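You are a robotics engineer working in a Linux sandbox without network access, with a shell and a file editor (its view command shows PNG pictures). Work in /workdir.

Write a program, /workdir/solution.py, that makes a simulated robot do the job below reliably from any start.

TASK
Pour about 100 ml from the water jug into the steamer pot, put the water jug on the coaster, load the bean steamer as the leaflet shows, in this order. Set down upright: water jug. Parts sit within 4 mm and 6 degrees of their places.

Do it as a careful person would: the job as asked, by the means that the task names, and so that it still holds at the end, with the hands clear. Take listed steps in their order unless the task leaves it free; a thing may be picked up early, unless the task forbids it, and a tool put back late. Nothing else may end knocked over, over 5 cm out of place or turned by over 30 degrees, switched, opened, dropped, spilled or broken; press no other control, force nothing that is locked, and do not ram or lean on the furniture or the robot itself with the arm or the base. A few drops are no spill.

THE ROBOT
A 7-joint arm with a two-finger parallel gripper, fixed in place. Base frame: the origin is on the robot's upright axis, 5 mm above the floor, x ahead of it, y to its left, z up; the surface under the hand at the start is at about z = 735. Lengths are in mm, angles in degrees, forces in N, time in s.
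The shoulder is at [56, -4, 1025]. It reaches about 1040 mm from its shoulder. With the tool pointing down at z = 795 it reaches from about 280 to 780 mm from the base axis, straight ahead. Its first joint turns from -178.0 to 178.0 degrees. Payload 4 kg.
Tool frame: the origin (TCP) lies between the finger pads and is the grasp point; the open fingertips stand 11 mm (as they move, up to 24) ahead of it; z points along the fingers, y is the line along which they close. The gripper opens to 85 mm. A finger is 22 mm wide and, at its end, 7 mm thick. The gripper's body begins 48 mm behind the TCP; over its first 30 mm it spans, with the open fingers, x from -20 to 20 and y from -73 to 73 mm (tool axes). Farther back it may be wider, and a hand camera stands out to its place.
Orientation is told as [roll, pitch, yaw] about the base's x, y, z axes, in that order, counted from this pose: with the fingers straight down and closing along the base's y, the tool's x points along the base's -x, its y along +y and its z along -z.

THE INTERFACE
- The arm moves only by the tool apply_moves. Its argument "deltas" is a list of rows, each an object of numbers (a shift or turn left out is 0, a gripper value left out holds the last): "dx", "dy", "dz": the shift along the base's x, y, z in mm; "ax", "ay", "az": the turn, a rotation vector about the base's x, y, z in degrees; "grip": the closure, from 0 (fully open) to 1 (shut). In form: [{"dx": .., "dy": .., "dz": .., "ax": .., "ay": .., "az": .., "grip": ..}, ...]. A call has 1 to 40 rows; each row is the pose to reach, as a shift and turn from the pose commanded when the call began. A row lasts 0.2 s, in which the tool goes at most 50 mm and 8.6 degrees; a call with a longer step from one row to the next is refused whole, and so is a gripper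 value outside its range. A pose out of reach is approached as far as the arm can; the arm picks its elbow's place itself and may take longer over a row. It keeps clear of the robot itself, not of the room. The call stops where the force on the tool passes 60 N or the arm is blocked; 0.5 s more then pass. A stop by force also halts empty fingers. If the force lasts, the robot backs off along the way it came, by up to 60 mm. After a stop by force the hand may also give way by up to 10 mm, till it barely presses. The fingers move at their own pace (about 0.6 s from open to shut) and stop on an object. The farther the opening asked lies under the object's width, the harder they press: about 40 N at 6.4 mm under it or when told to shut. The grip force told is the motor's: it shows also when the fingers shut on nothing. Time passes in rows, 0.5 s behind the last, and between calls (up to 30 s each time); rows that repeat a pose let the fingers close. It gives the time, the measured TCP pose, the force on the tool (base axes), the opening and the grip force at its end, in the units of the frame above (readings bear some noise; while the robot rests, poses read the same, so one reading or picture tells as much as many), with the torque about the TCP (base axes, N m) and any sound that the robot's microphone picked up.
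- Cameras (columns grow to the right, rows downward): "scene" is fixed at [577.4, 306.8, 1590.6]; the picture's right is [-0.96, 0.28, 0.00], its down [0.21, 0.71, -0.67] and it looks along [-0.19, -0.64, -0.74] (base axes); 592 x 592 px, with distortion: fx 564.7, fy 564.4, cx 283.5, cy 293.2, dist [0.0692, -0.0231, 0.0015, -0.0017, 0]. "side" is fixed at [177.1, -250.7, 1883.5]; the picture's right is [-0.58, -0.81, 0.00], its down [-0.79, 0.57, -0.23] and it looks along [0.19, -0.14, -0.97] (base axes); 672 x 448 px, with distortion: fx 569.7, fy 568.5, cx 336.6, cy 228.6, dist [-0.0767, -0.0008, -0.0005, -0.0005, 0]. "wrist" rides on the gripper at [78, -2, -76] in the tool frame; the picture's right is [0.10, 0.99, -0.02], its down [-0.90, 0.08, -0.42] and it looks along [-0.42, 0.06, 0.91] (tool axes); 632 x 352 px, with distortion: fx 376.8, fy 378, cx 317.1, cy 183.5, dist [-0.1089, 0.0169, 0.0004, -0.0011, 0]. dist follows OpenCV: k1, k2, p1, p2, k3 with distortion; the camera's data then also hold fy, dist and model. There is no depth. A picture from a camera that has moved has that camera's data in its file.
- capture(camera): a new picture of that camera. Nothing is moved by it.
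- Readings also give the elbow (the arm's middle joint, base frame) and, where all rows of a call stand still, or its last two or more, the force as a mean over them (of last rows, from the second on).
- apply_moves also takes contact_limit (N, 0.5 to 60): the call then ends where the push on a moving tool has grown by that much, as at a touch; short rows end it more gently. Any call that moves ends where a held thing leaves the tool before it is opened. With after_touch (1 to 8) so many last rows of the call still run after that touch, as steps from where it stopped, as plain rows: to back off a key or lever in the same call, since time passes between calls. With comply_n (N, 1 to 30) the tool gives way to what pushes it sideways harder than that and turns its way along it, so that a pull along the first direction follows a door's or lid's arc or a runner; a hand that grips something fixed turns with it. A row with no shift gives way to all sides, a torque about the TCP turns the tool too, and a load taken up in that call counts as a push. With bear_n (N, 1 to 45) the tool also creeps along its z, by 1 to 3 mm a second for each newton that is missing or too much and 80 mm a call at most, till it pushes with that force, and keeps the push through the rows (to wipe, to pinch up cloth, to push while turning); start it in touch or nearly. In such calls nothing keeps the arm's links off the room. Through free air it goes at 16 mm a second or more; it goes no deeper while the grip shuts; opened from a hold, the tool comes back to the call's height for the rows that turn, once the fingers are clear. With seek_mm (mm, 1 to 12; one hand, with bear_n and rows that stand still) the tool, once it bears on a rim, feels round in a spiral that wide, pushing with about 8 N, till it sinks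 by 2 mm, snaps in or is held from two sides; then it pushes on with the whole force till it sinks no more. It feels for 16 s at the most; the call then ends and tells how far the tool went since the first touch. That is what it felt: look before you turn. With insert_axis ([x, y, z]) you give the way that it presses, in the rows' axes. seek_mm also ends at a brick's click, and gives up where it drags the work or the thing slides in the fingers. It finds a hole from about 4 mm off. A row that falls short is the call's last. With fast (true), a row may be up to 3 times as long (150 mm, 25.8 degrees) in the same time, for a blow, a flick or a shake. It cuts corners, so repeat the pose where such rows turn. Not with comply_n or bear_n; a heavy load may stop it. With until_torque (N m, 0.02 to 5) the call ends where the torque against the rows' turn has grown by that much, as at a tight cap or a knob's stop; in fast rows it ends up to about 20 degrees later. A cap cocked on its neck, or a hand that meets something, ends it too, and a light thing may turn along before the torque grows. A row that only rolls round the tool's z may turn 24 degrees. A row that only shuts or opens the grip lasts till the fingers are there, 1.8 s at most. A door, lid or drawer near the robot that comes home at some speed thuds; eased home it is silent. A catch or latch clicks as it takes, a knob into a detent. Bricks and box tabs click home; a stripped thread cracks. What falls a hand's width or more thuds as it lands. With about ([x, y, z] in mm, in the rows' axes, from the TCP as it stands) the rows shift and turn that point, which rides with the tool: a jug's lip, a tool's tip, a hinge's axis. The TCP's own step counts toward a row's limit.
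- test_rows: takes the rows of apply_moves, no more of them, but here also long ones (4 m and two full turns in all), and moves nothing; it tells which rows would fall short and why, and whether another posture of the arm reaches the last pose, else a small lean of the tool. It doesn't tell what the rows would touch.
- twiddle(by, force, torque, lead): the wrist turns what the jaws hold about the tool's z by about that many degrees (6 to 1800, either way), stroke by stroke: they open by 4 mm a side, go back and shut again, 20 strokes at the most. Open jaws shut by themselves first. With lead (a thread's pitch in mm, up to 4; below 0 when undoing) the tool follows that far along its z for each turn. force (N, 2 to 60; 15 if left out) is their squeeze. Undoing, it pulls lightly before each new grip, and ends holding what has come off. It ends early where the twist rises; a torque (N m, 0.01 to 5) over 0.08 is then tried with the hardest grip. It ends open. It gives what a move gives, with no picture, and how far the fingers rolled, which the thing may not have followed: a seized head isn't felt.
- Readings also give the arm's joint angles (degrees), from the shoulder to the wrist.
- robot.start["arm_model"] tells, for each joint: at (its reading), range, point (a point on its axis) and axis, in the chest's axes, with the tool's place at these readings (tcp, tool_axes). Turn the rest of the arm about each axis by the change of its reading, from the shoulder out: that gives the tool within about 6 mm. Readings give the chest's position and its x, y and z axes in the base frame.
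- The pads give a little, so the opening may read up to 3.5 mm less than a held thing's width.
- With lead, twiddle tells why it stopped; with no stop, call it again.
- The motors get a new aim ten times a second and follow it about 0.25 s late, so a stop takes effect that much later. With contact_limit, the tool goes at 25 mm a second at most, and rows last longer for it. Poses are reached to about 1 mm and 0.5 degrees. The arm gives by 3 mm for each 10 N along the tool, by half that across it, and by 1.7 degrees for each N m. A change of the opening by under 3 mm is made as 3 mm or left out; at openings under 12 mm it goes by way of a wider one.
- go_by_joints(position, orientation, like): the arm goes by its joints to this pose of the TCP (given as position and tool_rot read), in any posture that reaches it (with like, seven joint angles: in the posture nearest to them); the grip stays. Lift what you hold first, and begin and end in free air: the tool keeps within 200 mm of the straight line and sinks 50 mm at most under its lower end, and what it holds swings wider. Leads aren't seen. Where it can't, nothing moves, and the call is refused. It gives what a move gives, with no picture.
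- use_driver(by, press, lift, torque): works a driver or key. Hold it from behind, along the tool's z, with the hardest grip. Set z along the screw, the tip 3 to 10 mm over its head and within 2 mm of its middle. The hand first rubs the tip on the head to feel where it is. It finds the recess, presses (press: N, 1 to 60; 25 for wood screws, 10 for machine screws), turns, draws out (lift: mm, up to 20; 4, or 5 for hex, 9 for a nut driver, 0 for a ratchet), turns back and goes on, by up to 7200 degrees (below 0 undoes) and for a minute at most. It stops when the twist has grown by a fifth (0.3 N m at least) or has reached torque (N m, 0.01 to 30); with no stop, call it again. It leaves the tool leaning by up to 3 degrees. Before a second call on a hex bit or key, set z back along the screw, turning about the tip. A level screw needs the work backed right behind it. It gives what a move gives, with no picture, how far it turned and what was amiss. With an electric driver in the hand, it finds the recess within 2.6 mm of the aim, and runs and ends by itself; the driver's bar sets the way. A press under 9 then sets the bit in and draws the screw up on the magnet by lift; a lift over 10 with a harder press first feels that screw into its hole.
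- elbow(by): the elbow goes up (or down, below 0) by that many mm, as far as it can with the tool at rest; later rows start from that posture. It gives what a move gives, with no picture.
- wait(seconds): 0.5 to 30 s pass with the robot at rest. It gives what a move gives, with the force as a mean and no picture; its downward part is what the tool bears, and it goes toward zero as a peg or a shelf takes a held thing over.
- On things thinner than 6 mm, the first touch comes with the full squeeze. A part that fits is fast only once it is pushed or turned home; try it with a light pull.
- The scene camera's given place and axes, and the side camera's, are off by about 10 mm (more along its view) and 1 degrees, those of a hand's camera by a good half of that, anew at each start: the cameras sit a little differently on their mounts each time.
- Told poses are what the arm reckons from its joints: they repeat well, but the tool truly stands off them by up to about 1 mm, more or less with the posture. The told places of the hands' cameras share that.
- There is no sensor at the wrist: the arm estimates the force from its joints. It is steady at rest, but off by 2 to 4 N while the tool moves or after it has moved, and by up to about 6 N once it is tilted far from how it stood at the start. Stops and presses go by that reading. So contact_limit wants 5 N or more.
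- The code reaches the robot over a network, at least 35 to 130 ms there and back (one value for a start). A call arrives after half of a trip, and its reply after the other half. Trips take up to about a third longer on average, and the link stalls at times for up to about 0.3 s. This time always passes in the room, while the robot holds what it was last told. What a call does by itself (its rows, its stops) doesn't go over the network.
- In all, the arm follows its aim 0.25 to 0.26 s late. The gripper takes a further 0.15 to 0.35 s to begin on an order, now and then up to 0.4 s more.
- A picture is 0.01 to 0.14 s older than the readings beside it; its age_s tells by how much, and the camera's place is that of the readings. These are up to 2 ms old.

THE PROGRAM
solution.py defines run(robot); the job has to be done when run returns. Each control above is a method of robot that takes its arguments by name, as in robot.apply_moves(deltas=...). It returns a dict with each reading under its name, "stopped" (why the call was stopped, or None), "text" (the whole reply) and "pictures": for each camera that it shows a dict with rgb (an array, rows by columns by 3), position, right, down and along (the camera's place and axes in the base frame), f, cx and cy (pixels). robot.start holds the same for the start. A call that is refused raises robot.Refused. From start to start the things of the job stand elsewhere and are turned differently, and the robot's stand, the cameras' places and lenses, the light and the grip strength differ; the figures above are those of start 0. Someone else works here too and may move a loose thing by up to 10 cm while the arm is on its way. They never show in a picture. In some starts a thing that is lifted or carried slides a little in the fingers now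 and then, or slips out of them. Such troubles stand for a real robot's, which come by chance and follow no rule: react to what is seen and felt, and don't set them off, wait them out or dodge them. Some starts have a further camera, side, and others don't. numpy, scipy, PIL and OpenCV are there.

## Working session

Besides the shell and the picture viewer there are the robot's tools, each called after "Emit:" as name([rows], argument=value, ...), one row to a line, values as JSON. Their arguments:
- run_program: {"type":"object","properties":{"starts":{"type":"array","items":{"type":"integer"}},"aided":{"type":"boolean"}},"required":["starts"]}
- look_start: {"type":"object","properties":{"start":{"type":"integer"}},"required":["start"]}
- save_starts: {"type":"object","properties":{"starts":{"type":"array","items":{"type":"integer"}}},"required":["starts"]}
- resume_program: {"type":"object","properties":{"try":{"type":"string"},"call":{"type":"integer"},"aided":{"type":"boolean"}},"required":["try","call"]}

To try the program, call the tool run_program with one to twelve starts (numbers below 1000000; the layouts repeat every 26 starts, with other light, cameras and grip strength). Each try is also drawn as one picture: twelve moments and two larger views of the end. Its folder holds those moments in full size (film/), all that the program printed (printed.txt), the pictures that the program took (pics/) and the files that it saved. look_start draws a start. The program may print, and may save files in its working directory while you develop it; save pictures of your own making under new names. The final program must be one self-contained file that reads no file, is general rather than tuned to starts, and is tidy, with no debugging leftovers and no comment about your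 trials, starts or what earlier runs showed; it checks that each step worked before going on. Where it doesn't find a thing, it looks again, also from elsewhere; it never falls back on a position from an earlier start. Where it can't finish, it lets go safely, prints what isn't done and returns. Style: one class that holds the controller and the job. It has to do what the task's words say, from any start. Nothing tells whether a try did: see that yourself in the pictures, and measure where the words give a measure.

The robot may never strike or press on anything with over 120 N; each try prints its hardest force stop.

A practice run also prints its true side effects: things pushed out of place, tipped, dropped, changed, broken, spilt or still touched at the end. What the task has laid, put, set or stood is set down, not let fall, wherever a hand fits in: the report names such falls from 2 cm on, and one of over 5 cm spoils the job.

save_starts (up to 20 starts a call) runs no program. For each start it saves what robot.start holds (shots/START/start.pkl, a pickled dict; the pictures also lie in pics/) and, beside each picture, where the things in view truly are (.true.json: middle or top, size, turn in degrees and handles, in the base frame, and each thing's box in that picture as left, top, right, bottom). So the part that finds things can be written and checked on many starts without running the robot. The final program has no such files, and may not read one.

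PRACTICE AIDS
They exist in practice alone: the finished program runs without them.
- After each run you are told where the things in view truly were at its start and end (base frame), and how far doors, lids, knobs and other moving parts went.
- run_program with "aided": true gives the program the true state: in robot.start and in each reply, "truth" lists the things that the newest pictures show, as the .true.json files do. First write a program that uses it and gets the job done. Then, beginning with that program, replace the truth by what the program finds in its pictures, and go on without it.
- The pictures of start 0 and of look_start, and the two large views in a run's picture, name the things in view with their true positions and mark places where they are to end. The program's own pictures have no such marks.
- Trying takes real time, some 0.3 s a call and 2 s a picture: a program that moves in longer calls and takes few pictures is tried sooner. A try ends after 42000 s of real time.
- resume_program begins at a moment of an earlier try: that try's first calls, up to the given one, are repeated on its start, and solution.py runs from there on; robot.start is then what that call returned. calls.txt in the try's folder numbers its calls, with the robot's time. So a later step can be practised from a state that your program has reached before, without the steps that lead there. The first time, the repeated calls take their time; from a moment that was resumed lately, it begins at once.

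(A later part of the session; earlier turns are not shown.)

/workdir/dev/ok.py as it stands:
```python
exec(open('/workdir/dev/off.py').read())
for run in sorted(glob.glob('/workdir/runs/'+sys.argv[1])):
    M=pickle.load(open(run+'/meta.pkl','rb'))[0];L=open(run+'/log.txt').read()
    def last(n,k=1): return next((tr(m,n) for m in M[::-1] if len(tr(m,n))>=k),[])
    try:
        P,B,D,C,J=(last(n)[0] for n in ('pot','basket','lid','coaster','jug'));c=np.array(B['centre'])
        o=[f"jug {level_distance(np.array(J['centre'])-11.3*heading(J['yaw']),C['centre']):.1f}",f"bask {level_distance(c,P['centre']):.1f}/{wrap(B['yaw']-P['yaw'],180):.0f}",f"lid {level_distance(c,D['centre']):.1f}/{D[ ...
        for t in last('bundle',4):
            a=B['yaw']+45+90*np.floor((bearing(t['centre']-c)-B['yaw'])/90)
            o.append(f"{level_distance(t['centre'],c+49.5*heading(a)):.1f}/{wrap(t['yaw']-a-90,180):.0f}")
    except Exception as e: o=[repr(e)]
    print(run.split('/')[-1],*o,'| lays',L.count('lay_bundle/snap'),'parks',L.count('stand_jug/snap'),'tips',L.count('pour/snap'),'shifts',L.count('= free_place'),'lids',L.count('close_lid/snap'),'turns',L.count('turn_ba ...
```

Emit:
run_program(starts=[182,164,169,170,171,160,157,158], aided=true)

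```text
start 182: the program ran to its end; ended at 962 s after 546 calls; force stops 0; side effects: none; picture: runs/031_start182/film.png
truly, at the start (base frame, mm): water jug middle [229.0, -774.0, 782.0], turned -112.0 degrees; steamer pot middle [445.0, -456.0, 770.0], turned -123.0 degrees; coaster middle [119.0, -694.0, 738.0], turned -101.0 degrees; steamer basket middle [591.0, -297.0, 765.0], turned -108.0 degrees; steamer lid middle [695.0, -135.0, 763.0], turned -127.0 degrees; steamer divider middle [281.0, -637.0, 763.0], turned 150.0 degrees; steamer divider middle [262.0, -662.0, 763.0], turned 150.0 degrees; green bean bundle middle [91.0, -528.0, 746.0], turned -101.0 degrees; green bean bundle middle [293.0, -553.0, 754.0], turned -58.0 degrees; green bean bundle middle [142.0, -770.0, 746.0], turned -180.0 degrees; green bean bundle middle [163.0, -481.0, 746.0], turned 151.0 degrees
truly, at the end (base frame, mm): water jug middle [108.0, -696.0, 788.0], turned 180.0 degrees; steamer pot middle [445.0, -456.0, 770.0], turned -124.0 degrees; coaster middle [120.0, -696.0, 738.0], turned -101.0 degrees; steamer basket middle [445.0, -457.0, 825.0], turned -122.0 degrees; steamer lid middle [447.0, -458.0, 876.0], turned -165.0 degrees; steamer divider middle [445.0, -457.0, 819.0], turned 58.0 degrees; steamer divider middle [444.0, -457.0, 819.0], turned 148.0 degrees; green bean bundle middle [434.0, -410.0, 810.0], turned 14.0 degrees; green bean bundle middle [395.0, -467.0, 810.0], turned -76.0 degrees; green bean bundle middle [456.0, -504.0, 810.0], turned 15.0 degrees; green bean bundle middle [494.0, -447.0, 810.0], turned 103.0 degrees; small cutting board middle [291.0, -619.0, 746.0], turned -120.0 degrees
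The water is poured, the jug is on the coaster and the steamer is loaded.

start 164: the program ran to its end; ended at 766 s after 412 calls; force stops 0; side effects: none; picture: runs/031_start164/film.png
truly, at the start (base frame, mm): water jug middle [648.0, -298.0, 779.0], turned -102.0 degrees; steamer pot middle [674.0, 104.0, 767.0], turned -80.0 degrees; coaster middle [522.0, -262.0, 735.0], turned -83.0 degrees; steamer basket middle [654.0, 284.0, 762.0], turned -92.0 degrees; steamer lid middle [699.0, 519.0, 760.0], turned -69.0 degrees; steamer divider middle [613.0, -106.0, 760.0], turned -10.0 degrees; steamer divider middle [597.0, -159.0, 760.0], turned 171.0 degrees; green bean bundle middle [766.0, -48.0, 743.0], turned 149.0 degrees; green bean bundle middle [838.0, -277.0, 743.0], turned 64.0 degrees; green bean bundle middle [658.0, -40.0, 751.0], turned 137.0 degrees; green bean bundle middle [463.0, 24.0, 743.0], turned -65.0 degrees
truly, at the end (base frame, mm): water jug middle [512.0, -267.0, 785.0], turned -165.0 degrees; steamer pot middle [674.0, 104.0, 767.0], turned -80.0 degrees; coaster middle [522.0, -262.0, 735.0], turned -83.0 degrees; steamer basket middle [676.0, 104.0, 822.0], turned -80.0 degrees; steamer lid middle [677.0, 104.0, 873.0], turned -98.0 degrees; steamer divider middle [676.0, 105.0, 816.0], turned -80.0 degrees; steamer divider middle [677.0, 105.0, 816.0], turned -170.0 degrees; green bean bundle middle [649.0, 63.0, 807.0], turned -35.0 degrees; green bean bundle middle [703.0, 144.0, 807.0], turned 145.0 degrees; green bean bundle middle [636.0, 131.0, 807.0], turned -124.0 degrees; green bean bundle middle [717.0, 76.0, 807.0], turned 55.0 degrees; small cutting board middle [607.0, -99.0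, 743.0], turned -99.0 degrees
The water is poured, the jug is on the coaster and the steamer is loaded.

start 169: the program ran to its end; ended at 849 s after 463 calls; force stops 0; side effects: none; picture: runs/031_start169/film.png
truly, at the start (base frame, mm): water jug middle [687.0, -534.0, 785.0], turned -83.0 degrees; steamer pot middle [650.0, -143.0, 773.0], turned -75.0 degrees; coaster middle [511.0, -546.0, 741.0], turned -127.0 degrees; steamer basket middle [664.0, 47.0, 768.0], turned -77.0 degrees; steamer lid middle [666.0, 264.0, 766.0], turned -72.0 degrees; steamer divider middle [624.0, -372.0, 766.0], turned -179.0 degrees; steamer divider middle [624.0, -414.0, 766.0], turned -179.0 degrees; green bean bundle middle [478.0, -193.0, 749.0], turned -89.0 degrees; green bean bundle middle [429.0, -382.0, 749.0], turned -140.0 degrees; green bean bundle middle [526.0, -306.0, 757.0], turned -25.0 degrees; green bean bundle middle [802.0, -420.0, 749.0], turned 179.0 degrees
truly, at the end (base frame, mm): water jug middle [501.0, -553.0, 791.0], turned -145.0 degrees; steamer pot middle [650.0, -143.0, 773.0], turned -75.0 degrees; coaster middle [512.0, -546.0, 741.0], turned -127.0 degrees; steamer basket middle [649.0, -142.0, 828.0], turned -75.0 degrees; steamer lid middle [650.0, -143.0, 879.0], turned -110.0 degrees; steamer divider middle [649.0, -142.0, 822.0], turned 105.0 degrees; steamer divider middle [649.0, -141.0, 822.0], turned -165.0 degrees; green bean bundle middle [691.0, -167.0, 813.0], turned -120.0 degrees; green bean bundle middle [606.0, -117.0, 813.0], turned -119.0 degrees; green bean bundle middle [674.0, -99.0, 813.0], turned -30.0 degrees; green bean bundle middle [625.0, -184.0, 813.0], turned 150.0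 degrees; small cutting board middle [624.0, -352.0, 749.0], turned -89.0 degrees
The water is poured, the jug is on the coaster and the steamer is loaded.

start 170: the program ran to its end; ended at 832 s after 467 calls; force stops 0; side effects: none; picture: runs/031_start170/film.png
truly, at the start (base frame, mm): water jug middle [167.0, -792.0, 781.0], turned -134.0 degrees; steamer pot middle [414.0, -504.0, 768.0], turned -153.0 degrees; coaster middle [72.0, -680.0, 736.0], turned -144.0 degrees; steamer basket middle [499.0, -329.0, 763.0], turned -125.0 degrees; steamer lid middle [678.0, -166.0, 762.0], turned -140.0 degrees; steamer divider middle [243.0, -631.0, 761.0], turned 136.0 degrees; steamer divider middle [214.0, -661.0, 761.0], turned 136.0 degrees; green bean bundle middle [323.0, -644.0, 753.0], turned 81.0 degrees; green bean bundle middle [-6.0, -738.0, 745.0], turned -3.0 degrees; green bean bundle middle [118.0, -624.0, 745.0], turned -41.0 degrees; green bean bundle middle [106.0, -498.0, 745.0], turned -69.0 degrees
truly, at the end (base frame, mm): water jug middle [60.0, -682.0, 787.0], turned 176.0 degrees; steamer pot middle [416.0, -505.0, 768.0], turned -153.0 degrees; coaster middle [72.0, -680.0, 736.0], turned -144.0 degrees; steamer basket middle [417.0, -506.0, 823.0], turned -153.0 degrees; steamer lid middle [416.0, -506.0, 875.0], turned -180.0 degrees; steamer divider middle [418.0, -506.0, 817.0], turned -153.0 degrees; steamer divider middle [418.0, -506.0, 817.0], turned 117.0 degrees; green bean bundle middle [464.0, -520.0, 809.0], turned 73.0 degrees; green bean bundle middle [401.0, -553.0, 809.0], turned -17.0 degrees; green bean bundle middle [432.0, -457.0, 809.0], turned -16.0 degrees; green bean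 bundle middle [369.0, -492.0, 809.0], turned -106.0 degrees; small cutting board middle [257.0, -616.0, 744.0], turned -134.0 degrees
The water is poured, the jug is on the coaster and the steamer is loaded.

start 171: the program ran to its end; ended at 853 s after 481 calls; force stops 0; side effects: none; picture: runs/031_start171/film.png
truly, at the start (base frame, mm): water jug middle [679.0, -436.0, 784.0], turned -70.0 degrees; steamer pot middle [661.0, -34.0, 772.0], turned -113.0 degrees; coaster middle [521.0, -433.0, 740.0], turned -117.0 degrees; steamer basket middle [649.0, 172.0, 767.0], turned -87.0 degrees; steamer lid middle [677.0, 376.0, 765.0], turned -85.0 degrees; steamer divider middle [600.0, -265.0, 765.0], turned 170.0 degrees; steamer divider middle [592.0, -306.0, 765.0], turned 170.0 degrees; green bean bundle middle [423.0, -248.0, 748.0], turned -140.0 degrees; green bean bundle middle [478.0, -76.0, 748.0], turned -85.0 degrees; green bean bundle middle [772.0, -308.0, 748.0], turned 171.0 degrees; green bean bundle middle [733.0, -164.0, 748.0], turned 1.0 degrees; small cutting board middle [603.0, -245.0, 748.0], turned -100.0 degrees
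truly, at the end (base frame, mm): water jug middle [512.0, -439.0, 790.0], turned -158.0 degrees; steamer pot middle [664.0, -35.0, 772.0], turned -113.0 degrees; coaster middle [521.0, -433.0, 740.0], turned -117.0 degrees; steamer basket middle [666.0, -36.0, 827.0], turned -112.0 degrees; steamer lid middle [666.0, -37.0, 878.0], turned -120.0 degrees; steamer divider middle [665.0, -36.0, 821.0], turned -112.0 degrees; steamer divider middle [665.0, -36.0, 821.0], turned 158.0 degrees; green bean bundle middle [685.0, -82.0, 812.0], turned -157.0 degrees; green bean bundle middle [620.0, -55.0, 812.0], turned -67.0 degrees; green bean bundle middle [711.0, -17.0, 812.0], turned 114.0 degrees; green bean bundle middle [648.0, 9.0, 812.0], turned 22.0 degrees; small cutting board middle [603.0, -245.0, 748.0], turned -100.0 degrees
The water is poured, the jug is on the coaster and the steamer is loaded.

start 160: the program ran to its end; ended at 927 s after 524 calls; force stops 0; side effects: none; picture: runs/031_start160/film.png
truly, at the start (base frame, mm): water jug middle [666.0, -467.0, 785.0], turned -110.0 degrees; steamer pot middle [658.0, -69.0, 773.0], turned -110.0 degrees; coaster middle [525.0, -433.0, 741.0], turned -93.0 degrees; steamer basket middle [636.0, 153.0, 768.0], turned -82.0 degrees; steamer lid middle [659.0, 362.0, 766.0], turned -94.0 degrees; steamer divider middle [620.0, -298.0, 766.0], turned 170.0 degrees; steamer divider middle [613.0, -339.0, 766.0], turned 170.0 degrees; green bean bundle middle [420.0, -465.0, 749.0], turned -64.0 degrees; green bean bundle middle [483.0, -550.0, 749.0], turned 11.0 degrees; green bean bundle middle [435.0, -191.0, 749.0], turned 148.0 degrees; green bean bundle middle [390.0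, -263.0, 749.0], turned -38.0 degrees; small cutting board middle [624.0, -278.0, 749.0], turned -100.0 degrees
truly, at the end (base frame, mm): water jug middle [520.0, -439.0, 791.0], turned -141.0 degrees; steamer pot middle [597.0, -37.0, 773.0], turned -107.0 degrees; coaster middle [525.0, -433.0, 741.0], turned -93.0 degrees; steamer basket middle [597.0, -37.0, 828.0], turned -107.0 degrees; steamer lid middle [597.0, -37.0, 879.0], turned -129.0 degrees; steamer divider middle [596.0, -37.0, 822.0], turned -107.0 degrees; steamer divider middle [596.0, -37.0, 822.0], turned 163.0 degrees; green bean bundle middle [620.0, -81.0, 813.0], turned 29.0 degrees; green bean bundle middle [640.0, -14.0, 813.0], turned -62.0 degrees; green bean bundle middle [574.0, 6.0, 813.0], turned -153.0 degrees; green bean bundle middle [550.0, -61.0, 813.0], turned -64.0 degrees; small cutting board middle [623.0, -279.0, 749.0], turned -100.0 degrees
The water is poured, the jug is on the coaster and the steamer is loaded.

start 157: the program ran to its end; ended at 817 s after 466 calls; force stops 0; side effects: none; picture: runs/031_start157/film.png
truly, at the start (base frame, mm): water jug middle [671.0, -376.0, 778.0], turned -77.0 degrees; steamer pot middle [625.0, 33.0, 766.0], turned -81.0 degrees; coaster middle [532.0, -361.0, 734.0], turned -105.0 degrees; steamer basket middle [626.0, 219.0, 761.0], turned -108.0 degrees; steamer lid middle [539.0, 430.0, 759.0], turned -110.0 degrees; steamer divider middle [610.0, -184.0, 759.0], turned -174.0 degrees; steamer divider middle [599.0, -226.0, 759.0], turned 173.0 degrees; green bean bundle middle [444.0, -156.0, 742.0], turned -91.0 degrees; green bean bundle middle [545.0, -118.0, 750.0], turned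 98.0 degrees; green bean bundle middle [710.0, -119.0, 750.0], turned -48.0 degrees; green bean bundle middle [755.0, -349.0, 742.0], turned 126.0 degrees; small cutting board middle [607.0, -165.0, 742.0], turned -97.0 degrees
truly, at the end (base frame, mm): water jug middle [522.0, -366.0, 784.0], turned -162.0 degrees; steamer pot middle [625.0, 34.0, 766.0], turned -81.0 degrees; coaster middle [532.0, -361.0, 734.0], turned -105.0 degrees; steamer basket middle [624.0, 34.0, 821.0], turned -81.0 degrees; steamer lid middle [624.0, 34.0, 872.0], turned -149.0 degrees; steamer divider middle [623.0, 35.0, 815.0], turned 99.0 degrees; steamer divider middle [624.0, 35.0, 815.0], turned -171.0 degrees; green bean bundle middle [583.0, 62.0, 806.0], turned -125.0 degrees; green bean bundle middle [664.0, 6.0, 806.0], turned -125.0 degrees; green bean bundle middle [653.0, 73.0, 806.0], turned -35.0 degrees; green bean bundle middle [595.0, -6.0, 806.0], turned 144.0 degrees; small cutting board middle [607.0, -165.0, 742.0], turned -97.0 degrees
Trying to put on the lid: it slipped out of the fingers.
The water is poured, the jug is on the coaster and the steamer is loaded.

start 158: the program ran to its end; ended at 777 s after 421 calls; force stops 0; side effects: none; picture: runs/031_start158/film.png
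truly, at the start (base frame, mm): water jug middle [250.0, -777.0, 797.0], turned -151.0 degrees; steamer pot middle [493.0, -457.0, 784.0], turned -136.0 degrees; coaster middle [169.0, -687.0, 752.0], turned -126.0 degrees; steamer basket middle [614.0, -302.0, 779.0], turned -114.0 degrees; steamer lid middle [759.0, -144.0, 777.0], turned -133.0 degrees; steamer divider middle [310.0, -610.0, 777.0], turned 148.0 degrees; steamer divider middle [276.0, -634.0, 777.0], turned 132.0 degrees; green bean bundle middle [381.0, -865.0, 760.0], turned -160.0 degrees; green bean bundle middle [311.0, -243.0, 760.0], turned -175.0 degrees; green bean bundle middle [57.0, -672.0, 760.0], turned 172.0 degrees; green bean bundle middle [187.0, -457.0, 760.0], turned 108.0 degrees; small cutting board middle [321.0, -592.0, 760.0], turned -138.0 degrees
truly, at the end (base frame, mm): water jug middle [157.0, -689.0, 803.0], turned -176.0 degrees; steamer pot middle [493.0, -457.0, 784.0], turned -136.0 degrees; coaster middle [169.0, -688.0, 752.0], turned -126.0 degrees; steamer basket middle [494.0, -458.0, 839.0], turned -136.0 degrees; steamer lid middle [493.0, -458.0, 890.0], turned -168.0 degrees; steamer divider middle [493.0, -459.0, 833.0], turned 44.0 degrees; steamer divider middle [493.0, -458.0, 833.0], turned 134.0 degrees; green bean bundle middle [543.0, -460.0, 824.0], turned 89.0 degrees; green bean bundle middle [444.0, -457.0, 824.0], turned 89.0 degrees; green bean bundle middle [493.0, -409.0, 824.0], turned -1.0 degrees; green bean bundle middle [492.0, -509.0, 824.0], turned 178.0 degrees; small cutting board middle [320.0, -594.0, 760.0], turned -138.0 degrees
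The water is poured, the jug is on the coaster and the steamer is loaded.
```

```bash
cd /workdir; python3 dev/ok.py '031*'; grep -c REFUSED runs/031*/log.txt | tr '\n' ' '; grep -h "turn_jug/grip_jug/take/set_opening" runs/031*/log.txt | grep -v "w 8[45]" | sed 's/.* w /w /' | cut -c1-14 | tr '\n' ' '; for r in runs/031*; do echo $r $(grep "water_volume" $r/log.txt | awk '{print $4}') $(grep "water_level" $r/log.txt | awk '{print $4 $5}'); done; grep -n "def volume_kept" -B12 -A50 dev/things.py
```

```text
031_start157 jug 1.7 bask 1.0/0 lid 0.0/0 beans 1.5/1 1.1/1 1.1/1 0.1/0 | lays 4 parks 1 tips 1 shifts 1 lids 1 turns 0
031_start158 jug 0.8 bask 1.4/0 lid 1.0/0 beans 1.2/0 0.5/0 1.9/0 1.9/-1 | lays 4 parks 1 tips 1 shifts 1 lids 1 turns 0
031_start160 jug 3.9 bask 0.0/0 lid 0.0/0 beans 0.4/1 0.7/0 0.7/-1 3.4/-2 | lays 6 parks 2 tips 1 shifts 0 lids 1 turns 1
031_start164 jug 2.3 bask 2.0/0 lid 1.0/0 beans 1.5/0 1.5/0 1.5/1 0.6/0 | lays 4 parks 1 tips 1 shifts 1 lids 1 turns 0
031_start169 jug 1.8 bask 1.4/0 lid 1.4/0 beans 0.9/0 0.3/1 0.3/0 1.1/0 | lays 5 parks 1 tips 1 shifts 1 lids 1 turns 0
031_start170 jug 2.9 bask 1.4/0 lid 1.0/0 beans 1.3/1 0.7/1 1.9/2 1.6/2 | lays 4 parks 1 tips 1 shifts 2 lids 1 turns 0
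031_start171 jug 2.3 bask 2.2/1 lid 1.0/0 beans 0.6/0 0.6/0 0.7/1 1.5/-1 | lays 4 parks 2 tips 1 shifts 1 lids 1 turns 0
031_start182 jug 0.7 bask 1.0/2 lid 2.2/0 beans 1.2/1 2.1/1 1.2/2 1.4/0 | lays 6 parks 2 tips 1 shifts 1 lids 1 turns 0
runs/031_start157/log.txt:0 runs/031_start158/log.txt:0 runs/031_start160/log.txt:0 runs/031_start164/log.txt:0 runs/031_start169/log.txt:0 runs/031_start170/log.txt:0 runs/031_start171/log.txt:0 runs/031_start182/log.txt:0 w 77.2 35.5 q  w 79.9 50.8 q  w 79.5 49.6 q  w 79.6 70.3 q  w 79.5 69.2 q  runs/031_start157 120.30 10.03 (38.75,0.17) (26.75,0.06) (5.75,0.08)
runs/031_start158 120.30 19.41 (38.75,0.13) (8.75,0.09) (9.00,0.11)
runs/031_start160 121.20 32.93 (39.00,0.17) (31.50,0.04) (13.00,0.05)
runs/031_start164 121.20 22.57 (39.00,0.16) (77.25,0.05) (9.75,0.10)
runs/031_start169 120.30 18.63 (38.75,0.17) (8.50,0.11) (9.00,0.08)
runs/031_start170 121.20 20.20 (39.00,0.16) (9.00,0.08) (10.50,0.10)
runs/031_start171 121.20 28.92 (39.00,0.23) (13.00,0.07) (11.75,0.06)
runs/031_start182 120.30 20.20 (38.75,0.14) (31.25,0.05) (9.00,0.08)
400-    """Millilitres in the upright jug at a level over its foot."""
401-    return np.pi * (jug_radius(level) ** 3 - jug_radius(2.5) ** 3) / (3 * 0.07) / 1000
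402-
403-
404-def water_level(views, foot, lowest=8.0):
405-    """The height of the water's dark edge over the jug's foot, and how clear it is."""
406-    levels = np.arange(lowest, 80.0, 0.25)
407-    scores = [agreement(views, lines((jug_radius(level) - 1.2) * AROUND + level * UP, 1.3 * AROUND, DARK), foot,
408-                        np.eye(3)) for level in levels]
409-    return levels[np.argmax(scores)], max(scores)
410-
411-
412:def volume_kept(tilt):
413-    """Millilitres that stay in the jug when it is tipped over its spout by so many degrees."""
414-    height = np.arange(2.75, JUG_HEIGHT, 0.5)
415-    radius = jug_radius(height)
416-    edge = np.clip((LIP_RADIUS - (JUG_HEIGHT - height) / np.tan(np.radians(tilt))) / radius, -1, 1)
417-    return np.sum(radius ** 2 * (np.arccos(edge) - edge * np.sqrt(1 - edge ** 2))) * 0.5 / 1000
```

```bash
cd /workdir; for r in runs/0[23]*; do grep -m1 "inspect_jug water_level" $r/log.txt 2>/dev/null | awk '{print $4}'; done | sort | uniq -c; grep -n "===== 3" -A70 runs/031_start160/log.txt | grep -E "= |=====|lower|release" | cut -c1-190 | head -50
```

```text
      3 (38.50,
     16 (38.75,
     21 (39.00,
      3 (39.25,
223:===== 3 put the jug on the coaster call 146
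227-  = INHAND SLID jug [-2.4  0.2 -2.4] tilt 2
228-  = glance seen_near <[ 525.4 -433.6  736.7] 0.0 q0.53> 
232-  = INHAND SLID jug [-2.2  0.7 -3.1] tilt 2
233-  = seen_in_hand jug <[ 520.6 -429.9  777.7] -136.4 q0.35> 
235-#154 park_jug/stand_jug/lower/feel/glide t 280.9 [472.9, -472.1, 801.1] [-9.6, 65.6, 123.6] F [1.6, 2.2, 2.3] w 9.6 92.5 q [-46, 59, 6, 124, 6, -69, -10] STOP stopped in row 13: the forc
236-  = lower  1.91 
237-#155 park_jug/stand_jug/release/set_opening t 282.1 [472.9, -472.1, 801.0] [-8.2, 65.9, 124.9] F [2.8, 2.7, 0.6] w 19.2 0.0 q [-46, 59, 6, 124, 5, -69, -9]   
238-#156 park_jug/stand_jug/release/withdraw/glide t 284.4 [443.2, -441.8, 796.8] [-8.1, 65.9, 124.9] F [2.5, 0.7, 1.1] w 19.2 0.1 q [-46, 61, 6, 131, 5, -78, -8]   
247-  = inspect_round jug (<[ 530.  -435.2  742.7] 216.9 q0.49>, view) err [-0.  -1.  -1.3] -0.1 tilt 0
248-  = park_jug seen_near <[ 525.7 -434.   736.7] 0.0 q0.40> 
253-  = inspect_round jug (<[ 530.4 -434.9  742.7] 217.0 q0.47>, view) err [ 0.4 -0.7 -1.3] -0.0 tilt 0
265-  = take jug None <[ 532.3 -436.6  742.7] 217.0 q0.28>err [ 2.2 -2.4 -1.3] -0.0 tilt 0
270-  = INHAND  jug [ 1.5 -0.8  1.3] tilt 0
271-  = glance seen_near <[ 525.5 -434.3  736.7] 0.0 q0.53> 
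275-  = INHAND  jug [ 0.1 -0.5 -1.1] tilt 1
276-  = seen_in_hand jug <[ 523.2 -432.3  780. ] -137.9 q0.38> 
278-#188 park_jug/stand_jug/lower/feel/glide t 342.1 [470.5, -469.6, 799.3] [-9.1, 65.8, 124.0] F [1.2, 2.8, 2.4] w 9.6 92.9 q [-49, 59, 2, 124, 5, -70, -6] STOP stopped in row 13: the force
279-  = lower  2.33 
280-#189 park_jug/stand_jug/release/set_opening t 343.2 [470.5, -469.5, 799.3] [-7.9, 65.7, 125.1] F [0.8, 2.6, 0.9] w 19.6 0.1 q [-48, 59, 3, 124, 5, -69, -6]   
281-#190 park_jug/stand_jug/release/withdraw/glide t 345.6 [440.9, -439.1, 795.1] [-7.9, 65.7, 125.1] F [2.8, 1.9, 1.3] w 19.2 0.0 q [-49, 61, 3, 131, 5, -78, -5]   
290-  = inspect_round jug (<[ 529.1 -432.7  742.7] 218.8 q0.48>, view) err [ 0.3 -0.8 -1.3] -0.2 tilt 0
291-  = park_jug seen_near <[ 525.7 -434.   736.7] 0.0 q0.38> 
292-===== 4 set the basket on the pot call 198
```

```bash
cd /workdir; cat dev/build.py; sed -n 40,200p dev/core.py; cat dev/vision.py
```

```text
import sys,pickle
s=''.join(open(f'/workdir/dev/{n}.py').read() for n in 'core vision things grasps motion looks job'.split())
open('/workdir/dev/all.py','w').write(s)
if sys.argv[1]!='final':
    s+=open('/workdir/dev/debug.py').read()+f"\nLAST={sys.argv[2] if len(sys.argv)>2 else None}\n"
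    if len(sys.argv)>3: s+='STATE='+repr(pickle.load(open(sys.argv[3]+'/meta.pkl','rb'))[1][int(sys.argv[4])])+'\n'
compile(s,'s','exec');open('/workdir/solution.py','w').write(s)
    return np.degrees(np.arccos(np.clip(axes[2, 2], -1, 1)))


def heading(angle):
    """Level unit vectors at these angles from the base's x."""
    angle = np.radians(angle)
    return np.stack([np.cos(angle), np.sin(angle), np.zeros_like(angle)], -1)


def bearing(vector):
    return float(np.degrees(np.arctan2(vector[1], vector[0])))


def wrap(angle, period=360.0):
    return (angle + period / 2) % period - period / 2


def at_height(point, z):
    return np.array([point[0], point[1], z], float)


def level_distance(a, b):
    return np.linalg.norm(np.asarray(a)[..., :2] - np.asarray(b)[..., :2], axis=-1)


def tool_axes(yaw, pitch=0.0, roll=0.0):
    """Tool pointing down with its x (the camera's side) at yaw; pitch swings the fingers toward x, roll about x."""
    return turn([0, 0, yaw]) @ turn([0, -pitch, 0]) @ turn([roll, 0, 0]) @ np.diag([1.0, -1.0, -1.0])


def pose_of(reading):
    rotation = Rotation.from_euler("xyz", reading["tool_rot"], degrees=True).as_matrix()
    return np.array(reading["position"], float), rotation @ TOOL_DOWN


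# ---------------------------------------------------------------- cameras

def make_view(picture, pose=None, opening=85.0):
    """A picture with its camera's data; pose and opening are the hand's, for the wrist camera."""
    rgb = np.ascontiguousarray(picture["rgb"])
    return {"rgb": rgb, "tone": np.log(cv2.GaussianBlur(rgb.astype(np.float32), (0, 0), 0.6) + 12),
            "pose": pose, "opening": opening,
            "origin": np.array(picture["position"], float),
            "axes": np.stack([picture["right"], picture["down"], picture["along"]], 1).astype(float),
            "lens": np.array([[picture["f"], 0, picture["cx"]], [0, picture.get("fy", picture["f"]), picture["cy"]],
                              [0, 0, 1.0]]),
            "dist": np.array(picture.get("dist", np.zeros(5)), float)}


def project(view, points):
    """Pixels of base-frame points; those far outside the field come out far outside the picture."""
    local = (np.asarray(points, float) - view["origin"]) @ view["axes"]
    depth = np.maximum(local[..., 2], 1e-3)
    x, y = local[..., 0] / depth, local[..., 1] / depth
    k1, k2, p1, p2, k3 = view["dist"]
    r2 = np.minimum(x * x + y * y, 2.5)
    near = r2 < 2.5
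    radial = 1 + r2 * (k1 + r2 * (k2 + r2 * k3))
    u = x * radial + near * (2 * p1 * x * y + p2 * (r2 + 2 * x * x))
    v = y * radial + near * (p1 * (r2 + 2 * y * y) + 2 * p2 * x * y)
    lens = view["lens"]
    return np.stack([u * lens[0, 0] + lens[0, 2], v * lens[1, 1] + lens[1, 2]], -1)


def camera_rays(view, pixels):
    """Unit rays through pixels, in the camera's axes."""
    flat = cv2.undistortPointsIter(np.asarray(pixels, float).reshape(-1, 1, 2), view["lens"], view["dist"],
                                   None, None, (cv2.TERM_CRITERIA_COUNT, 20, 0))[:, 0]
    rays = np.column_stack([flat, np.ones(len(flat))])
    return rays / np.linalg.norm(rays, axis=1, keepdims=True)


def on_plane(view, pixels, z):
    """Where the rays through pixels meet the level plane at z."""
    rays = camera_rays(view, pixels) @ view["axes"].T
    return view["origin"] + rays * ((z - view["origin"][2]) / rays[:, 2])[:, None]


def sample(image, pixels):
    """Bilinear values of an image at pixels of any shape; zero outside."""
    flat = np.clip(pixels.reshape(-1, 2), -10, 5000).astype(np.float32)
    count = len(flat)
    flat = np.resize(flat, (-(-count // 1024), 1024, 2))
    values = cv2.remap(image, flat, None, cv2.INTER_LINEAR)
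    return values.reshape((-1,) + image.shape[2:])[:count].reshape(pixels.shape[:-1] + image.shape[2:])


def eased(seconds):
    """Shares of a way, one to a row, that take about that long at full pace and ease in and out."""
    count = max(int(np.ceil(seconds / 0.2)), 1)
    pace = np.r_[0.33, 0.67, np.ones(max(count - 2, 0)), 0.67, 0.33] if count > 1 else np.array([0.6, 0.4])
    return np.cumsum(pace) / pace.sum()


# ---------------------------------------------------------------- the basket's holes

def hole_pattern():
    return np.vstack([radius * heading((np.arange(count) + 0.5) * 360 / count) for radius, count in HOLE_RINGS])


def dark_dots(view, sigma):
    """Pixels of small round dark spots."""
    image = cv2.GaussianBlur(np.log(view["rgb"].astype(np.float32).mean(2) + 20), (0, 0), sigma)
    xx, yy, xy = (cv2.Sobel(image, -1, *order) / 4 for order in ((2, 0), (0, 2), (1, 1)))
    mean, spread = (xx + yy) / 2, np.hypot((xx - yy) / 2, xy)
    roundness = (mean - spread) * sigma ** 2
    peaks = (roundness == cv2.dilate(roundness, np.ones((5, 5)))) & (roundness > 0.02) & (spread < 0.6 * mean)
    y, x = np.nonzero(peaks[2:-2, 2:-2])
    y, x = y + 2, x + 2
    shifts = [(after - before) / 2 / np.maximum(2 * mean[y, x] - after - before, 1e-9)
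              for before, after in ((mean[y, x - 1], mean[y, x + 1]), (mean[y - 1, x], mean[y + 1, x]))]
    return np.column_stack([x, y]) + np.clip(np.column_stack(shifts), -1, 1)


def match_holes(view, z, near=None, reach=130.0, least=30):
    """The holes of a basket floor at about height z, as points of the pattern and their pixels; or None."""
    scale = view["lens"][0, 0] / (view["origin"][2] - z)
    pixels = dark_dots(view, float(np.clip(1.05 * scale, 1.0, 3.0)))
    if len(pixels) < least:
        return None
    dots = on_plane(view, pixels, z)[:, :2]
    keep = level_distance(dots, view["origin"]) < 600 if near is None else level_distance(dots, near) < reach + 65
    keep &= cKDTree(dots).query(dots, 2)[0][:, 1] > 7
    pixels, dots = pixels[keep], dots[keep]
    if len(dots) < least:
        return None
    corner = dots.min(0) - 70
    marks = np.zeros((dots.max(0) - corner + 70).astype(int), np.float32)
    marks[tuple(np.round(dots - corner).astype(int).T)] = 1
    tree, pattern, guesses = cKDTree(dots), hole_pattern(), []
    turned = np.array([(pattern @ turn([0, 0, yaw]).T)[:, :2] for yaw in np.arange(0, 90, 1.5)])
    for size in (0.94, 0.97, 1.0, 1.03, 1.06):
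        radius = np.hypot(*np.mgrid[-75:76, -75:76]) / size
        rings = sum(np.exp(-0.5 * ((radius - ring) / 1.8) ** 2) for ring, _ in HOLE_RINGS) - 0.35 * (radius < 70)
        votes = cv2.filter2D(marks, -1, rings.astype(np.float32))
        peaks = np.argwhere(votes == cv2.dilate(votes, np.ones((9, 9))))
        guesses += [size * turned + corner + peak for peak in peaks[np.argsort(-votes[tuple(peaks.T)])[:2]]]
    guesses = np.concatenate(guesses)
    guess = guesses[np.minimum(tree.query(guesses)[0], 4).sum(1).argmin()]
    for limit in (3.5, 2.5, 1.5, 1.0, 0.7):
        distance, index = tree.query(guess)
        good = distance < limit
        if good.sum() < least:
            return None
        warp = cv2.findHomography(pattern[good, :2], dots[index[good]])[0]
        if warp is None:
            return None
        guess = cv2.perspectiveTransform(pattern[None, :, :2].copy(), warp)[0]
    return pattern[good], pixels[index[good]]


def level_pattern(view, holes, z):
    """Middle and yaw of matched holes, for a level floor at height z."""
    pattern, seen = holes[0], on_plane(view, holes[1], z)
    a, b = pattern - pattern.mean(0), seen - seen.mean(0)
    yaw = bearing([(a * b).sum(), np.cross(a, b)[:, 2].sum()])
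    return seen.mean(0) - turn([0, 0, yaw]) @ pattern.mean(0), yaw


def pattern_pose(view, holes, z):
    """Middle and axes of matched holes, for a floor that may lean."""
    middle, yaw = level_pattern(view, holes, z)

    def error(x):
        return (project(view, holes[0] @ (turn(x[3:]) @ turn([0, 0, yaw])).T + middle + x[:3]) - holes[1]).ravel()

    x = optimize.least_squares(error, np.zeros(6), loss="soft_l1", f_scale=0.3).x
    return middle + x[:3], turn(x[3:]) @ turn([0, 0, yaw])


def remounted(view, error):
    """A wrist view with its camera shifted (tool axes) and turned (camera axes) by a mounting error."""
    return {**view, "origin": view["origin"] + view["pose"][1] @ error[:3], "axes": view["axes"] @ turn(error[3:6])}


def calibrate(sightings, z):
    """From (view, holes) pairs of one basket: the mounting error, the floor's middle and each view's misfit."""
    middle, yaw = level_pattern(*sightings[0], z)
    patterns = [holes[0] @ turn([0, 0, 90 * round((level_pattern(view, holes, z)[1] - yaw) / 90)]).T
                for view, holes in sightings]
    mount_spread, arm_spread = np.array([5, 5, 5, 0.7, 0.7, 0.7]), np.array([0.4, 0.4, 0.4, 0.05, 0.05, 0.05])

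    def error(x):
        parts = [x[:6] / mount_spread, x[10:]]
        for (view, holes), pattern, slack in zip(sightings, patterns, x[10:].reshape(-1, 6)):
            points = pattern @ turn([0, 0, yaw + x[9]]).T + middle + x[6:9]
            parts.append((project(remounted(view, x[:6] + slack * arm_spread), points) - holes[1]).ravel() / 0.3)
        return np.concatenate(parts)

    x = optimize.least_squares(error, np.zeros(10 + 6 * len(sightings)), method="lm").x
    return x[:6], middle + x[6:9], np.linalg.norm(x[10:].reshape(-1, 6), axis=1)
```

```bash
cd /workdir; sed -n '1,216p;243,400p' dev/things.py
```

```text
# ---------------------------------------------------------------- outlines

def clear_of_hand(view):
    """Picture of ones, with zeros at the border and where the fingers are."""
    if "clear" not in view:
        clear = np.zeros(view["rgb"].shape[:2], np.float32)
        clear[2:-2, 2:-2] = 1
        if view["pose"] is not None:
            position, axes = view["pose"]
            half, tip = view["opening"] / 2, np.interp(view["opening"], [28, 60, 85], [25, 21, 14])
            finger = [(13, half - 2, tip), (13, half + 11, tip), (14, half - 2, tip - 40), (15, half + 18, tip - 45)]
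            link = finger[2:] + [(21, 8, -55), (21, 30 + half, -55)]
            for side in (1, -1):
                for part in (finger, link):
                    corners = np.array([(sign * x, side * y, z) for x, y, z in part for sign in (1, -1)])
                    pixels = project(view, position + corners @ axes.T).astype(np.int32)
                    cv2.fillConvexPoly(clear, cv2.convexHull(pixels), 0)
        view["clear"] = clear
    return view["clear"]


def level_grid(middle, half, step):
    """Points of a level square round a middle; rows run along y, columns along x."""
    ticks = np.arange(-int(half / step), int(half / step) + 1) * step
    x, y = np.meshgrid(ticks, ticks)
    return np.stack([x, y, np.zeros_like(x)], -1) + middle


def seen_at(view, points):
    """Log colours of points, and whether they are in sight."""
    pixels = project(view, points)
    return sample(view["tone"], pixels), sample(clear_of_hand(view), pixels) > 0.99


def correlate(image, kernel):
    return cv2.filter2D(image.astype(np.float32), -1, kernel.astype(np.float32), borderType=cv2.BORDER_CONSTANT)


def ring_score(views, grid, radius):
    """For each grid point as a middle, how much of a level circle is followed by edges."""
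    step = grid[0, 1, 0] - grid[0, 0, 0]
    offsets = level_grid(np.zeros(3), radius + 4 * step, step)
    angle = np.arctan2(offsets[..., 1], offsets[..., 0])
    ring = np.exp(-0.5 * ((np.linalg.norm(offsets, axis=-1) - radius) / step) ** 2)
    ring /= ring.sum()
    total = shown = 0.0
    for view in views:
        tone, clear = seen_at(view, grid)
        clear = ndimage.binary_erosion(clear, np.ones((3, 3)))
        gx, gy = cv2.Sobel(tone, -1, 1, 0) / 8, cv2.Sobel(tone, -1, 0, 1) / 8
        weight = clear / ((gx * gx + gy * gy).sum(2) + 0.003)
        total += correlate((gx * gx - gy * gy).sum(2) * weight, ring * np.cos(2 * angle))
        total += correlate((2 * gx * gy).sum(2) * weight, ring * np.sin(2 * angle))
        shown += correlate(clear, ring)
    return total / np.maximum(shown, 0.9)


def disc_contrast(views, grid, radius, mix):
    """For each grid point as a middle, by how much a mix of log colours is higher in a disc than round it."""
    step = grid[0, 1, 0] - grid[0, 0, 0]
    distance = np.linalg.norm(level_grid(np.zeros(3), radius + 12, step), axis=-1)
    total = shown = 0.0
    for view in views:
        tone, clear = seen_at(view, grid)
        total, shown = total + (tone @ np.array(mix)) * clear, shown + clear
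    means, enough = [], True
    for area in (distance < radius - 2, np.abs(distance - radius - 8) < 4):
        share = correlate(shown, area / area.sum())
        means.append(correlate(total, area / area.sum()) / np.maximum(share, 1e-3))
        enough &= share > 0.5
    return (means[0] - means[1]) * enough


def best_places(score, grid, least, apart=30.0):
    """The grid points where a score peaks above a least value, the best first."""
    size = 2 * int(apart / (grid[0, 1, 0] - grid[0, 0, 0])) + 1
    peaks = (score == ndimage.maximum_filter(score, size)) & (score > least)
    return list(grid[peaks][np.argsort(-score[peaks])])


def best_sightings(scores, yaws, grid, least, apart):
    """The same, for a score that was taken at several yaws."""
    found = []
    for place in best_places(scores.max(0), grid, least, apart):
        column, row = np.round((place - grid[0, 0])[:2] / (grid[0, 1, 0] - grid[0, 0, 0])).astype(int)
        found.append(Sighting(place, yaws[scores[:, row, column].argmax()], scores[:, row, column].max()))
    return found


def soften(step):
    return step / (np.abs(step) + 0.3)


def edges(points, outward, mix=(0, 0, 0)):
    """Part of a model: at each point, a mix of log colours falls outward. With no mix, any change counts."""
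    points, outward, mix = np.broadcast_arrays(np.array(points, float), outward, mix)
    return np.stack([points - outward, points + outward, mix], 1)


def lines(points, across, mix):
    """Part of a model: at each point, a mix of log colours is higher than on both sides."""
    half = np.array(across) / 2
    return np.vstack([edges(points + half, half, mix), edges(points - half, -half, mix)])


def mirrored(*parts):
    """A model made of a quarter and its mirror images in x and y."""
    quarter = np.vstack(parts)
    return np.vstack([quarter * [[x, y, 1], [x, y, 1], [1, 1, 1]] for x in (1, -1) for y in (1, -1)])


def placed(model, height, yaw):
    """A model raised and turned."""
    return np.concatenate([model[:, :2] @ turn([0, 0, yaw]).T + height * UP, model[:, 2:]], 1)


def agreement(views, model, middle, axes, least_shown=0.5):
    """How well, from 0 to 1, the views show a model in a pose; there may be many middles."""
    points, mix = model[:, :2] @ axes.T + np.asarray(middle)[..., None, None, :], model[:, 2]
    total = shown = 0.0
    for view in views:
        tone, clear = seen_at(view, points)
        change, clear = tone[..., 0, :] - tone[..., 1, :], clear.all(-1)
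        step = np.where(mix.any(1), (change * mix).sum(-1), np.linalg.norm(change, axis=-1))
        total, shown = total + (soften(step) * clear).sum(-1), shown + clear.sum(-1)
    return total / np.maximum(shown, least_shown * len(model))


def climb(score, start, steps):
    """The nearest peak of a score, and its height."""
    start = np.asarray(start, float)
    for share in (1.0, 0.4):
        simplex = np.vstack([start, start + share * np.diag(np.broadcast_to(steps, start.shape))])
        found = optimize.minimize(lambda x: -score(x), start, method="Nelder-Mead",
                                  options={"initial_simplex": simplex, "xatol": 0.05, "fatol": 1e-3})
        start = found.x
    return start, -found.fun


def widened(model):
    """A model that also takes edges a little off their places."""
    return edges(model[:, :2].mean(1), model[:, 1] - model[:, 0], model[:, 2])


def refine(views, model, middle, axes, moves):
    """The blend of moves (rows of a shift and a turn) that fits a model best, and how well it then fits."""
    def score(x, shape):
        change = x @ moves
        return agreement(views, shape, middle + change[:3], turn(change[3:]) @ axes)

    x, _ = climb(partial(score, shape=widened(model)), np.zeros(len(moves)), 2.0)
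    x, quality = climb(partial(score, shape=model), x, 0.7)
    return x @ moves, quality


def settle(views, model, middle, yaw=0.0, free="xy"):
    """Fit an upright model from a rough pose; free names what may change of x, y, z and the angle a."""
    moves = np.eye(6)[[{"x": 0, "y": 1, "z": 2, "a": 5}[name] for name in free]]
    change, quality = refine(views, model, middle, turn([0, 0, yaw]), moves)
    return Sighting(middle + change[:3], yaw + change[5], quality)


def confirmed(view, model, thing):
    """A thing as it was seen before, if a new view still shows it there; or None."""
    seen = settle([view], model, thing.middle, thing.yaw)
    return thing if seen.quality > 0.15 and level_distance(seen.middle, thing.middle) < 8 else None


def search(views, model, middles, yaws):
    """Fit a coarse upright model from the best of many middles and yaws."""
    scores = np.array([agreement(views, model, middles, turn([0, 0, yaw])) for yaw in yaws])
    row, column = np.unravel_index(scores.argmax(), scores.shape)
    return settle(views, model, middles[column], yaws[row], "xya")


def best_yaw(views, model, middle, yaws):
    return max(yaws, key=lambda yaw: agreement(views, model, middle, turn([0, 0, yaw])))


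# ---------------------------------------------------------------- the things

AROUND = heading(np.arange(0.0, 360.0, 4.0))
LIGHT, DARK = np.full(3, 1 / 3), np.full(3, -1 / 3)
RED, GREEN, BLUE, YELLOW = (1, -1, 0), (-1, 1, 0), (-0.8, 0, 1), (0, 1, -0.7)
DIVIDERS = {"blue divider": BLUE, "yellow divider": YELLOW}
BUNDLES = {"first bundle": 45, "second bundle": 135, "third bundle": -45, "fourth bundle": -135}
SEATS = {"lid": 52.0, **dict.fromkeys(DIVIDERS, 44.0), **dict.fromkeys(BUNDLES, 4 + BUNDLE_HEIGHT)}


def handles_model(height):
    return mirrored(lines([(x, 22.3, height) for x in range(88, 106, 2)], (0, 4.5, 0), DARK),
                    lines([(112, y, height) for y in range(2, 16, 3)], (4.5, 0, 0), DARK))


def divider_model(colour):
    """The top edge of a divider, about its middle."""
    return mirrored(edges([(x, 2, 0) for x in range(6, 76, 4)], (0, 0.9, 0), colour),
                    edges([(77, y, 0) for y in np.linspace(0, 0.9, 4)], (1.2, 0, 0), colour))


def divider_end_model(colour):
    """The lower corner of a divider's end, as the wrist camera sees it when the divider is held."""
    hue = np.array(colour) - np.mean(colour)
    return np.vstack([lines([(x, 0, -31) for x in np.arange(66, 77.5, 0.5)], (0, 5, 0), hue),
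                      lines([(x, 0, -31) for x in np.arange(77.5, 85, 0.25)], (0, 5, 0), -hue)])


def bundle_model(side_mix):
    """The band, sides and ends of a bundle, about its middle."""
    return mirrored(edges([(5.2, y, np.sqrt(144 - y * y)) for y in np.arange(0.5, 9)], (-1.2, 0, 0), GREEN),
                    edges([(x, 11.9, 0) for x in range(8, 25, 2)], (0, 1.2, 0), side_mix),
                    edges([(29, y, 4) for y in (2, 6)], (2, 0, 0), GREEN))


def pot_places(views, grid):
    return best_places(ring_score(views, grid + 70 * UP, 80.5), grid, 0.5)


def lid_places(views, grid):
    knob = np.clip(disc_contrast(views, grid + 54 * UP, 17, DARK), -0.2, 0.6)
    rings = ring_score(views, grid + 8 * UP, 83.3) + ring_score(views, grid + 12 * UP, 72)
    return best_places(rings + knob, grid, 1.0)


def coaster_places(views, grid):
    red = np.minimum(disc_contrast(views, grid + 6 * UP, 48, RED), 0.4)
    return best_places(ring_score(views, grid + 6 * UP, 48) + red, grid, 0.6)


def jug_places(views, grid):
    blue = np.minimum(disc_contrast(views, grid + 70 * UP, 40, (-1, 0, 1)), 0.4)
    return best_places(ring_score(views, grid + 95 * UP, 39.5) + blue, grid, 0.5)


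def fit_pot(views, place):
    rim = settle(views, POT_RIM, place)
    return settle(views, POT, rim.middle, best_yaw(views, POT, rim.middle, range(0, 180, 2)), "xya")


def fit_leaning_lid(views, knobs):
    """The lid's knob, its axes and how well it fits, from the best of many leans and places of the knob."""
    model, fits = placed(LID, -KNOB_HEIGHT, 0), []
    leans = [turn([x, y, 0]) for x in range(-12, 13, 2) for y in range(-12, 13, 2) if np.hypot(x, y) < 13]
    scores = np.array([agreement(views, widened(model)[::2], knobs, lean) for lean in leans])
    for row, column in zip(*np.unravel_index(np.argsort(-scores, axis=None)[:3], scores.shape)):
        change, quality = refine(views, model, knobs[column], leans[row], np.eye(6)[:5])
        fits.append((knobs[column] + change[:3], turn(change[3:]) @ leans[row], quality))
    return max(fits, key=lambda fit: fit[2])


def fit_lid(views, place):
    """The lid lying flat; or, where it lies askew, as placed by its knob."""
    flat = settle(views, LID, place)
    if 0.4 < flat.quality < 0.65:
        knob, axes, quality = fit_leaning_lid(views, level_grid(flat.middle + KNOB_HEIGHT * UP, 12, 2.0).reshape(-1, 3))
        if lean_of(axes) > 2 and quality > 0.62:
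            return Sighting(knob - KNOB_HEIGHT * UP, 0.0, quality)
    return flat


def fit_coaster(views, place):
    return settle(views, COASTER, place)


def fit_jug(views, place):
    fits = [settle(views, JUG, place, best_yaw(views, JUG, place, range(first, first + 90, 2)), "xya")
            for first in range(0, 360, 90)]
    best = max(fits, key=lambda fit: fit.quality)
    return settle(views, JUG, best.middle, best_yaw(views, JUG, best.middle, range(360)), "xya")


ROUND_THINGS = {"pot": (pot_places, fit_pot, 95, 0.4), "lid": (lid_places, fit_lid, 40, 0.55),
                "coaster": (coaster_places, fit_coaster, 20, 0.3), "jug": (jug_places, fit_jug, 50, 0.22)}


def seen_near(name, view, known):
    """The best fit of a round thing at its known place or where someone may have moved it."""
    places, fit, _, _ = ROUND_THINGS[name]
    nearby = [near for near in places([view], level_grid(known, 200, 2.0)) if level_distance(near, known) < 125]
    return max((fit([view], near) for near in [known] + nearby[:2]), key=lambda seen: seen.quality)


def fit_basket(view, foot, reach=130.0, near_yaw=None):
    """The basket's foot and the yaw of its handles, where its foot is near a place; or None."""
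    holes = match_holes(view, foot[2] + 4, foot, reach, least=20)
    if holes is None:
        return None
    middle, yaw = level_pattern(view, holes, foot[2] + 4)
    middle = middle - 4 * UP
    if near_yaw is None:
        near_yaw = best_yaw([view], BASKET_HANDLES, middle, (yaw, yaw + 90))
    return Sighting(middle, near_yaw + wrap(yaw - near_yaw, 90), len(holes[0]) / len(hole_pattern()))


def fit_divided_basket(view, foot, yaw):
    """The basket near a pose, by its rim and the cross of its dividers; or None."""
    grid = level_grid(foot, 210, 2.0)
    fits = [settle([view], DIVIDED_BASKET, place, best_yaw([view], DIVIDED_BASKET, place, yaw + np.arange(-44, 45)), "xya")
            for place in [foot] + best_places(ring_score([view], grid + 60 * UP, 80.5), grid, 0.3)[:1]]
    return max((fit for fit in fits if fit.quality > 0.25), key=lambda fit: fit.quality, default=None)


def find_dividers(views, grid, colour):
    """The top edges of dividers of a colour, at the grid's height, the likeliest first."""
    step, size = grid[0, 1, 0] - grid[0, 0, 0], len(grid)
    sights = [seen_at(view, grid) for view in views]
    maps = [np.where(clear, tone @ np.array(colour), np.nan).astype(np.float32) for tone, clear in sights]
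    yaws, scores = np.arange(0.0, 180.0, 2.5), []
    for yaw in yaws:
        warp = cv2.getRotationMatrix2D((size // 2, size // 2), yaw, 1.0)
        total = shown = 0.0
        for image in maps:
            image = cv2.warpAffine(image, warp, (size, size), borderValue=np.nan)
            for gap in (round(6 / step), round(14 / step)):
                ridge = image - np.maximum(np.roll(image, gap, 0), np.roll(image, -gap, 0))
                ridge[:gap] = ridge[-gap:] = np.nan
                total, shown = total + np.nan_to_num(soften(ridge)), shown + np.isfinite(ridge)
        ridge = (total / np.maximum(shown, 1)).astype(np.float32)
        own, longer = (cv2.blur(ridge, (round(length / step) | 1, 1), borderType=cv2.BORDER_CONSTANT)
                       for length in (154, 185))
        scores.append(cv2.warpAffine(2 * own - 1.2 * longer, cv2.invertAffineTransform(warp), (size, size)))
    return best_sightings(np.array(scores), yaws, grid, 0.1, 40.0)


def find_bundles(views, grid):
    """The bundles whose middles lie at about the grid's height, the clearest first."""
    step = grid[0, 1, 0] - grid[0, 0, 0]
    total = shown = 0.0
    for view in views:
        tone, clear = seen_at(view, grid + 6 * UP)
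        weight = clear * np.exp(-level_distance(grid, view["origin"]) / 60)
        total, shown = total + weight * (tone[..., 1] - tone[..., ::2].max(-1)), shown + weight
    green = np.where(shown > 0, total / np.maximum(shown, 1e-30), -0.2).astype(np.float32)
    green = cv2.GaussianBlur(green, (0, 0), 2 / step)

    def beside(yaw, along, across):
        x, y, _ = np.round((along * heading(yaw) + across * heading(yaw + 90)) / step).astype(int)
        return np.roll(green, (-y, -x), (0, 1))

    yaws, scores = np.arange(0.0, 180.0, 10.0), []
    for yaw in yaws:
        beans = np.minimum(*(np.mean([beside(yaw, end * x, y) for x in (12, 22) for y in (-6, 6)], 0)
                             for end in (1, -1)))
        band = np.maximum(beside(yaw, 0, 5), beside(yaw, 0, -5))
        ground = np.mean([beside(yaw, x, y) for x in (-16, 16) for y in (-19, 19)], 0)
        scores.append(np.minimum((beans - band) / 2, beans - ground))
    return best_sightings(np.array(scores), yaws, grid, 0.1, 16.0)


def refit_bundle(views, bundle):
    """A bundle's place and height from two views, if both show it there."""
    fit = max((settle(views, BUNDLE, bundle.middle + rise * UP, bundle.yaw, "xyza") for rise in (-3, 5)),
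              key=lambda fit: fit.quality)
    return fit._replace(quality=min(agreement([view], BUNDLE, fit.middle, turn([0, 0, fit.yaw])) for view in views))


def band_shift(before, after, middle):
    """How far the orange band of the bundle at a place has moved from one view to another."""
    patch, scene = (np.float32(seen_at(view, level_grid(middle + 8 * UP, half, 0.5))[0] @ RED)
                    for view, half in ((before, 16), (after, 28)))
    corner = cv2.minMaxLoc(cv2.matchTemplate(scene, patch, cv2.TM_CCOEFF_NORMED))[3]
    return np.linalg.norm(0.5 * np.array(corner) - 12)


# ---------------------------------------------------------------- the water

def jug_radius(height):
    return 31.05 + 0.07 * height


def water_volume(level):
    """Millilitres in the upright jug at a level over its foot."""
```

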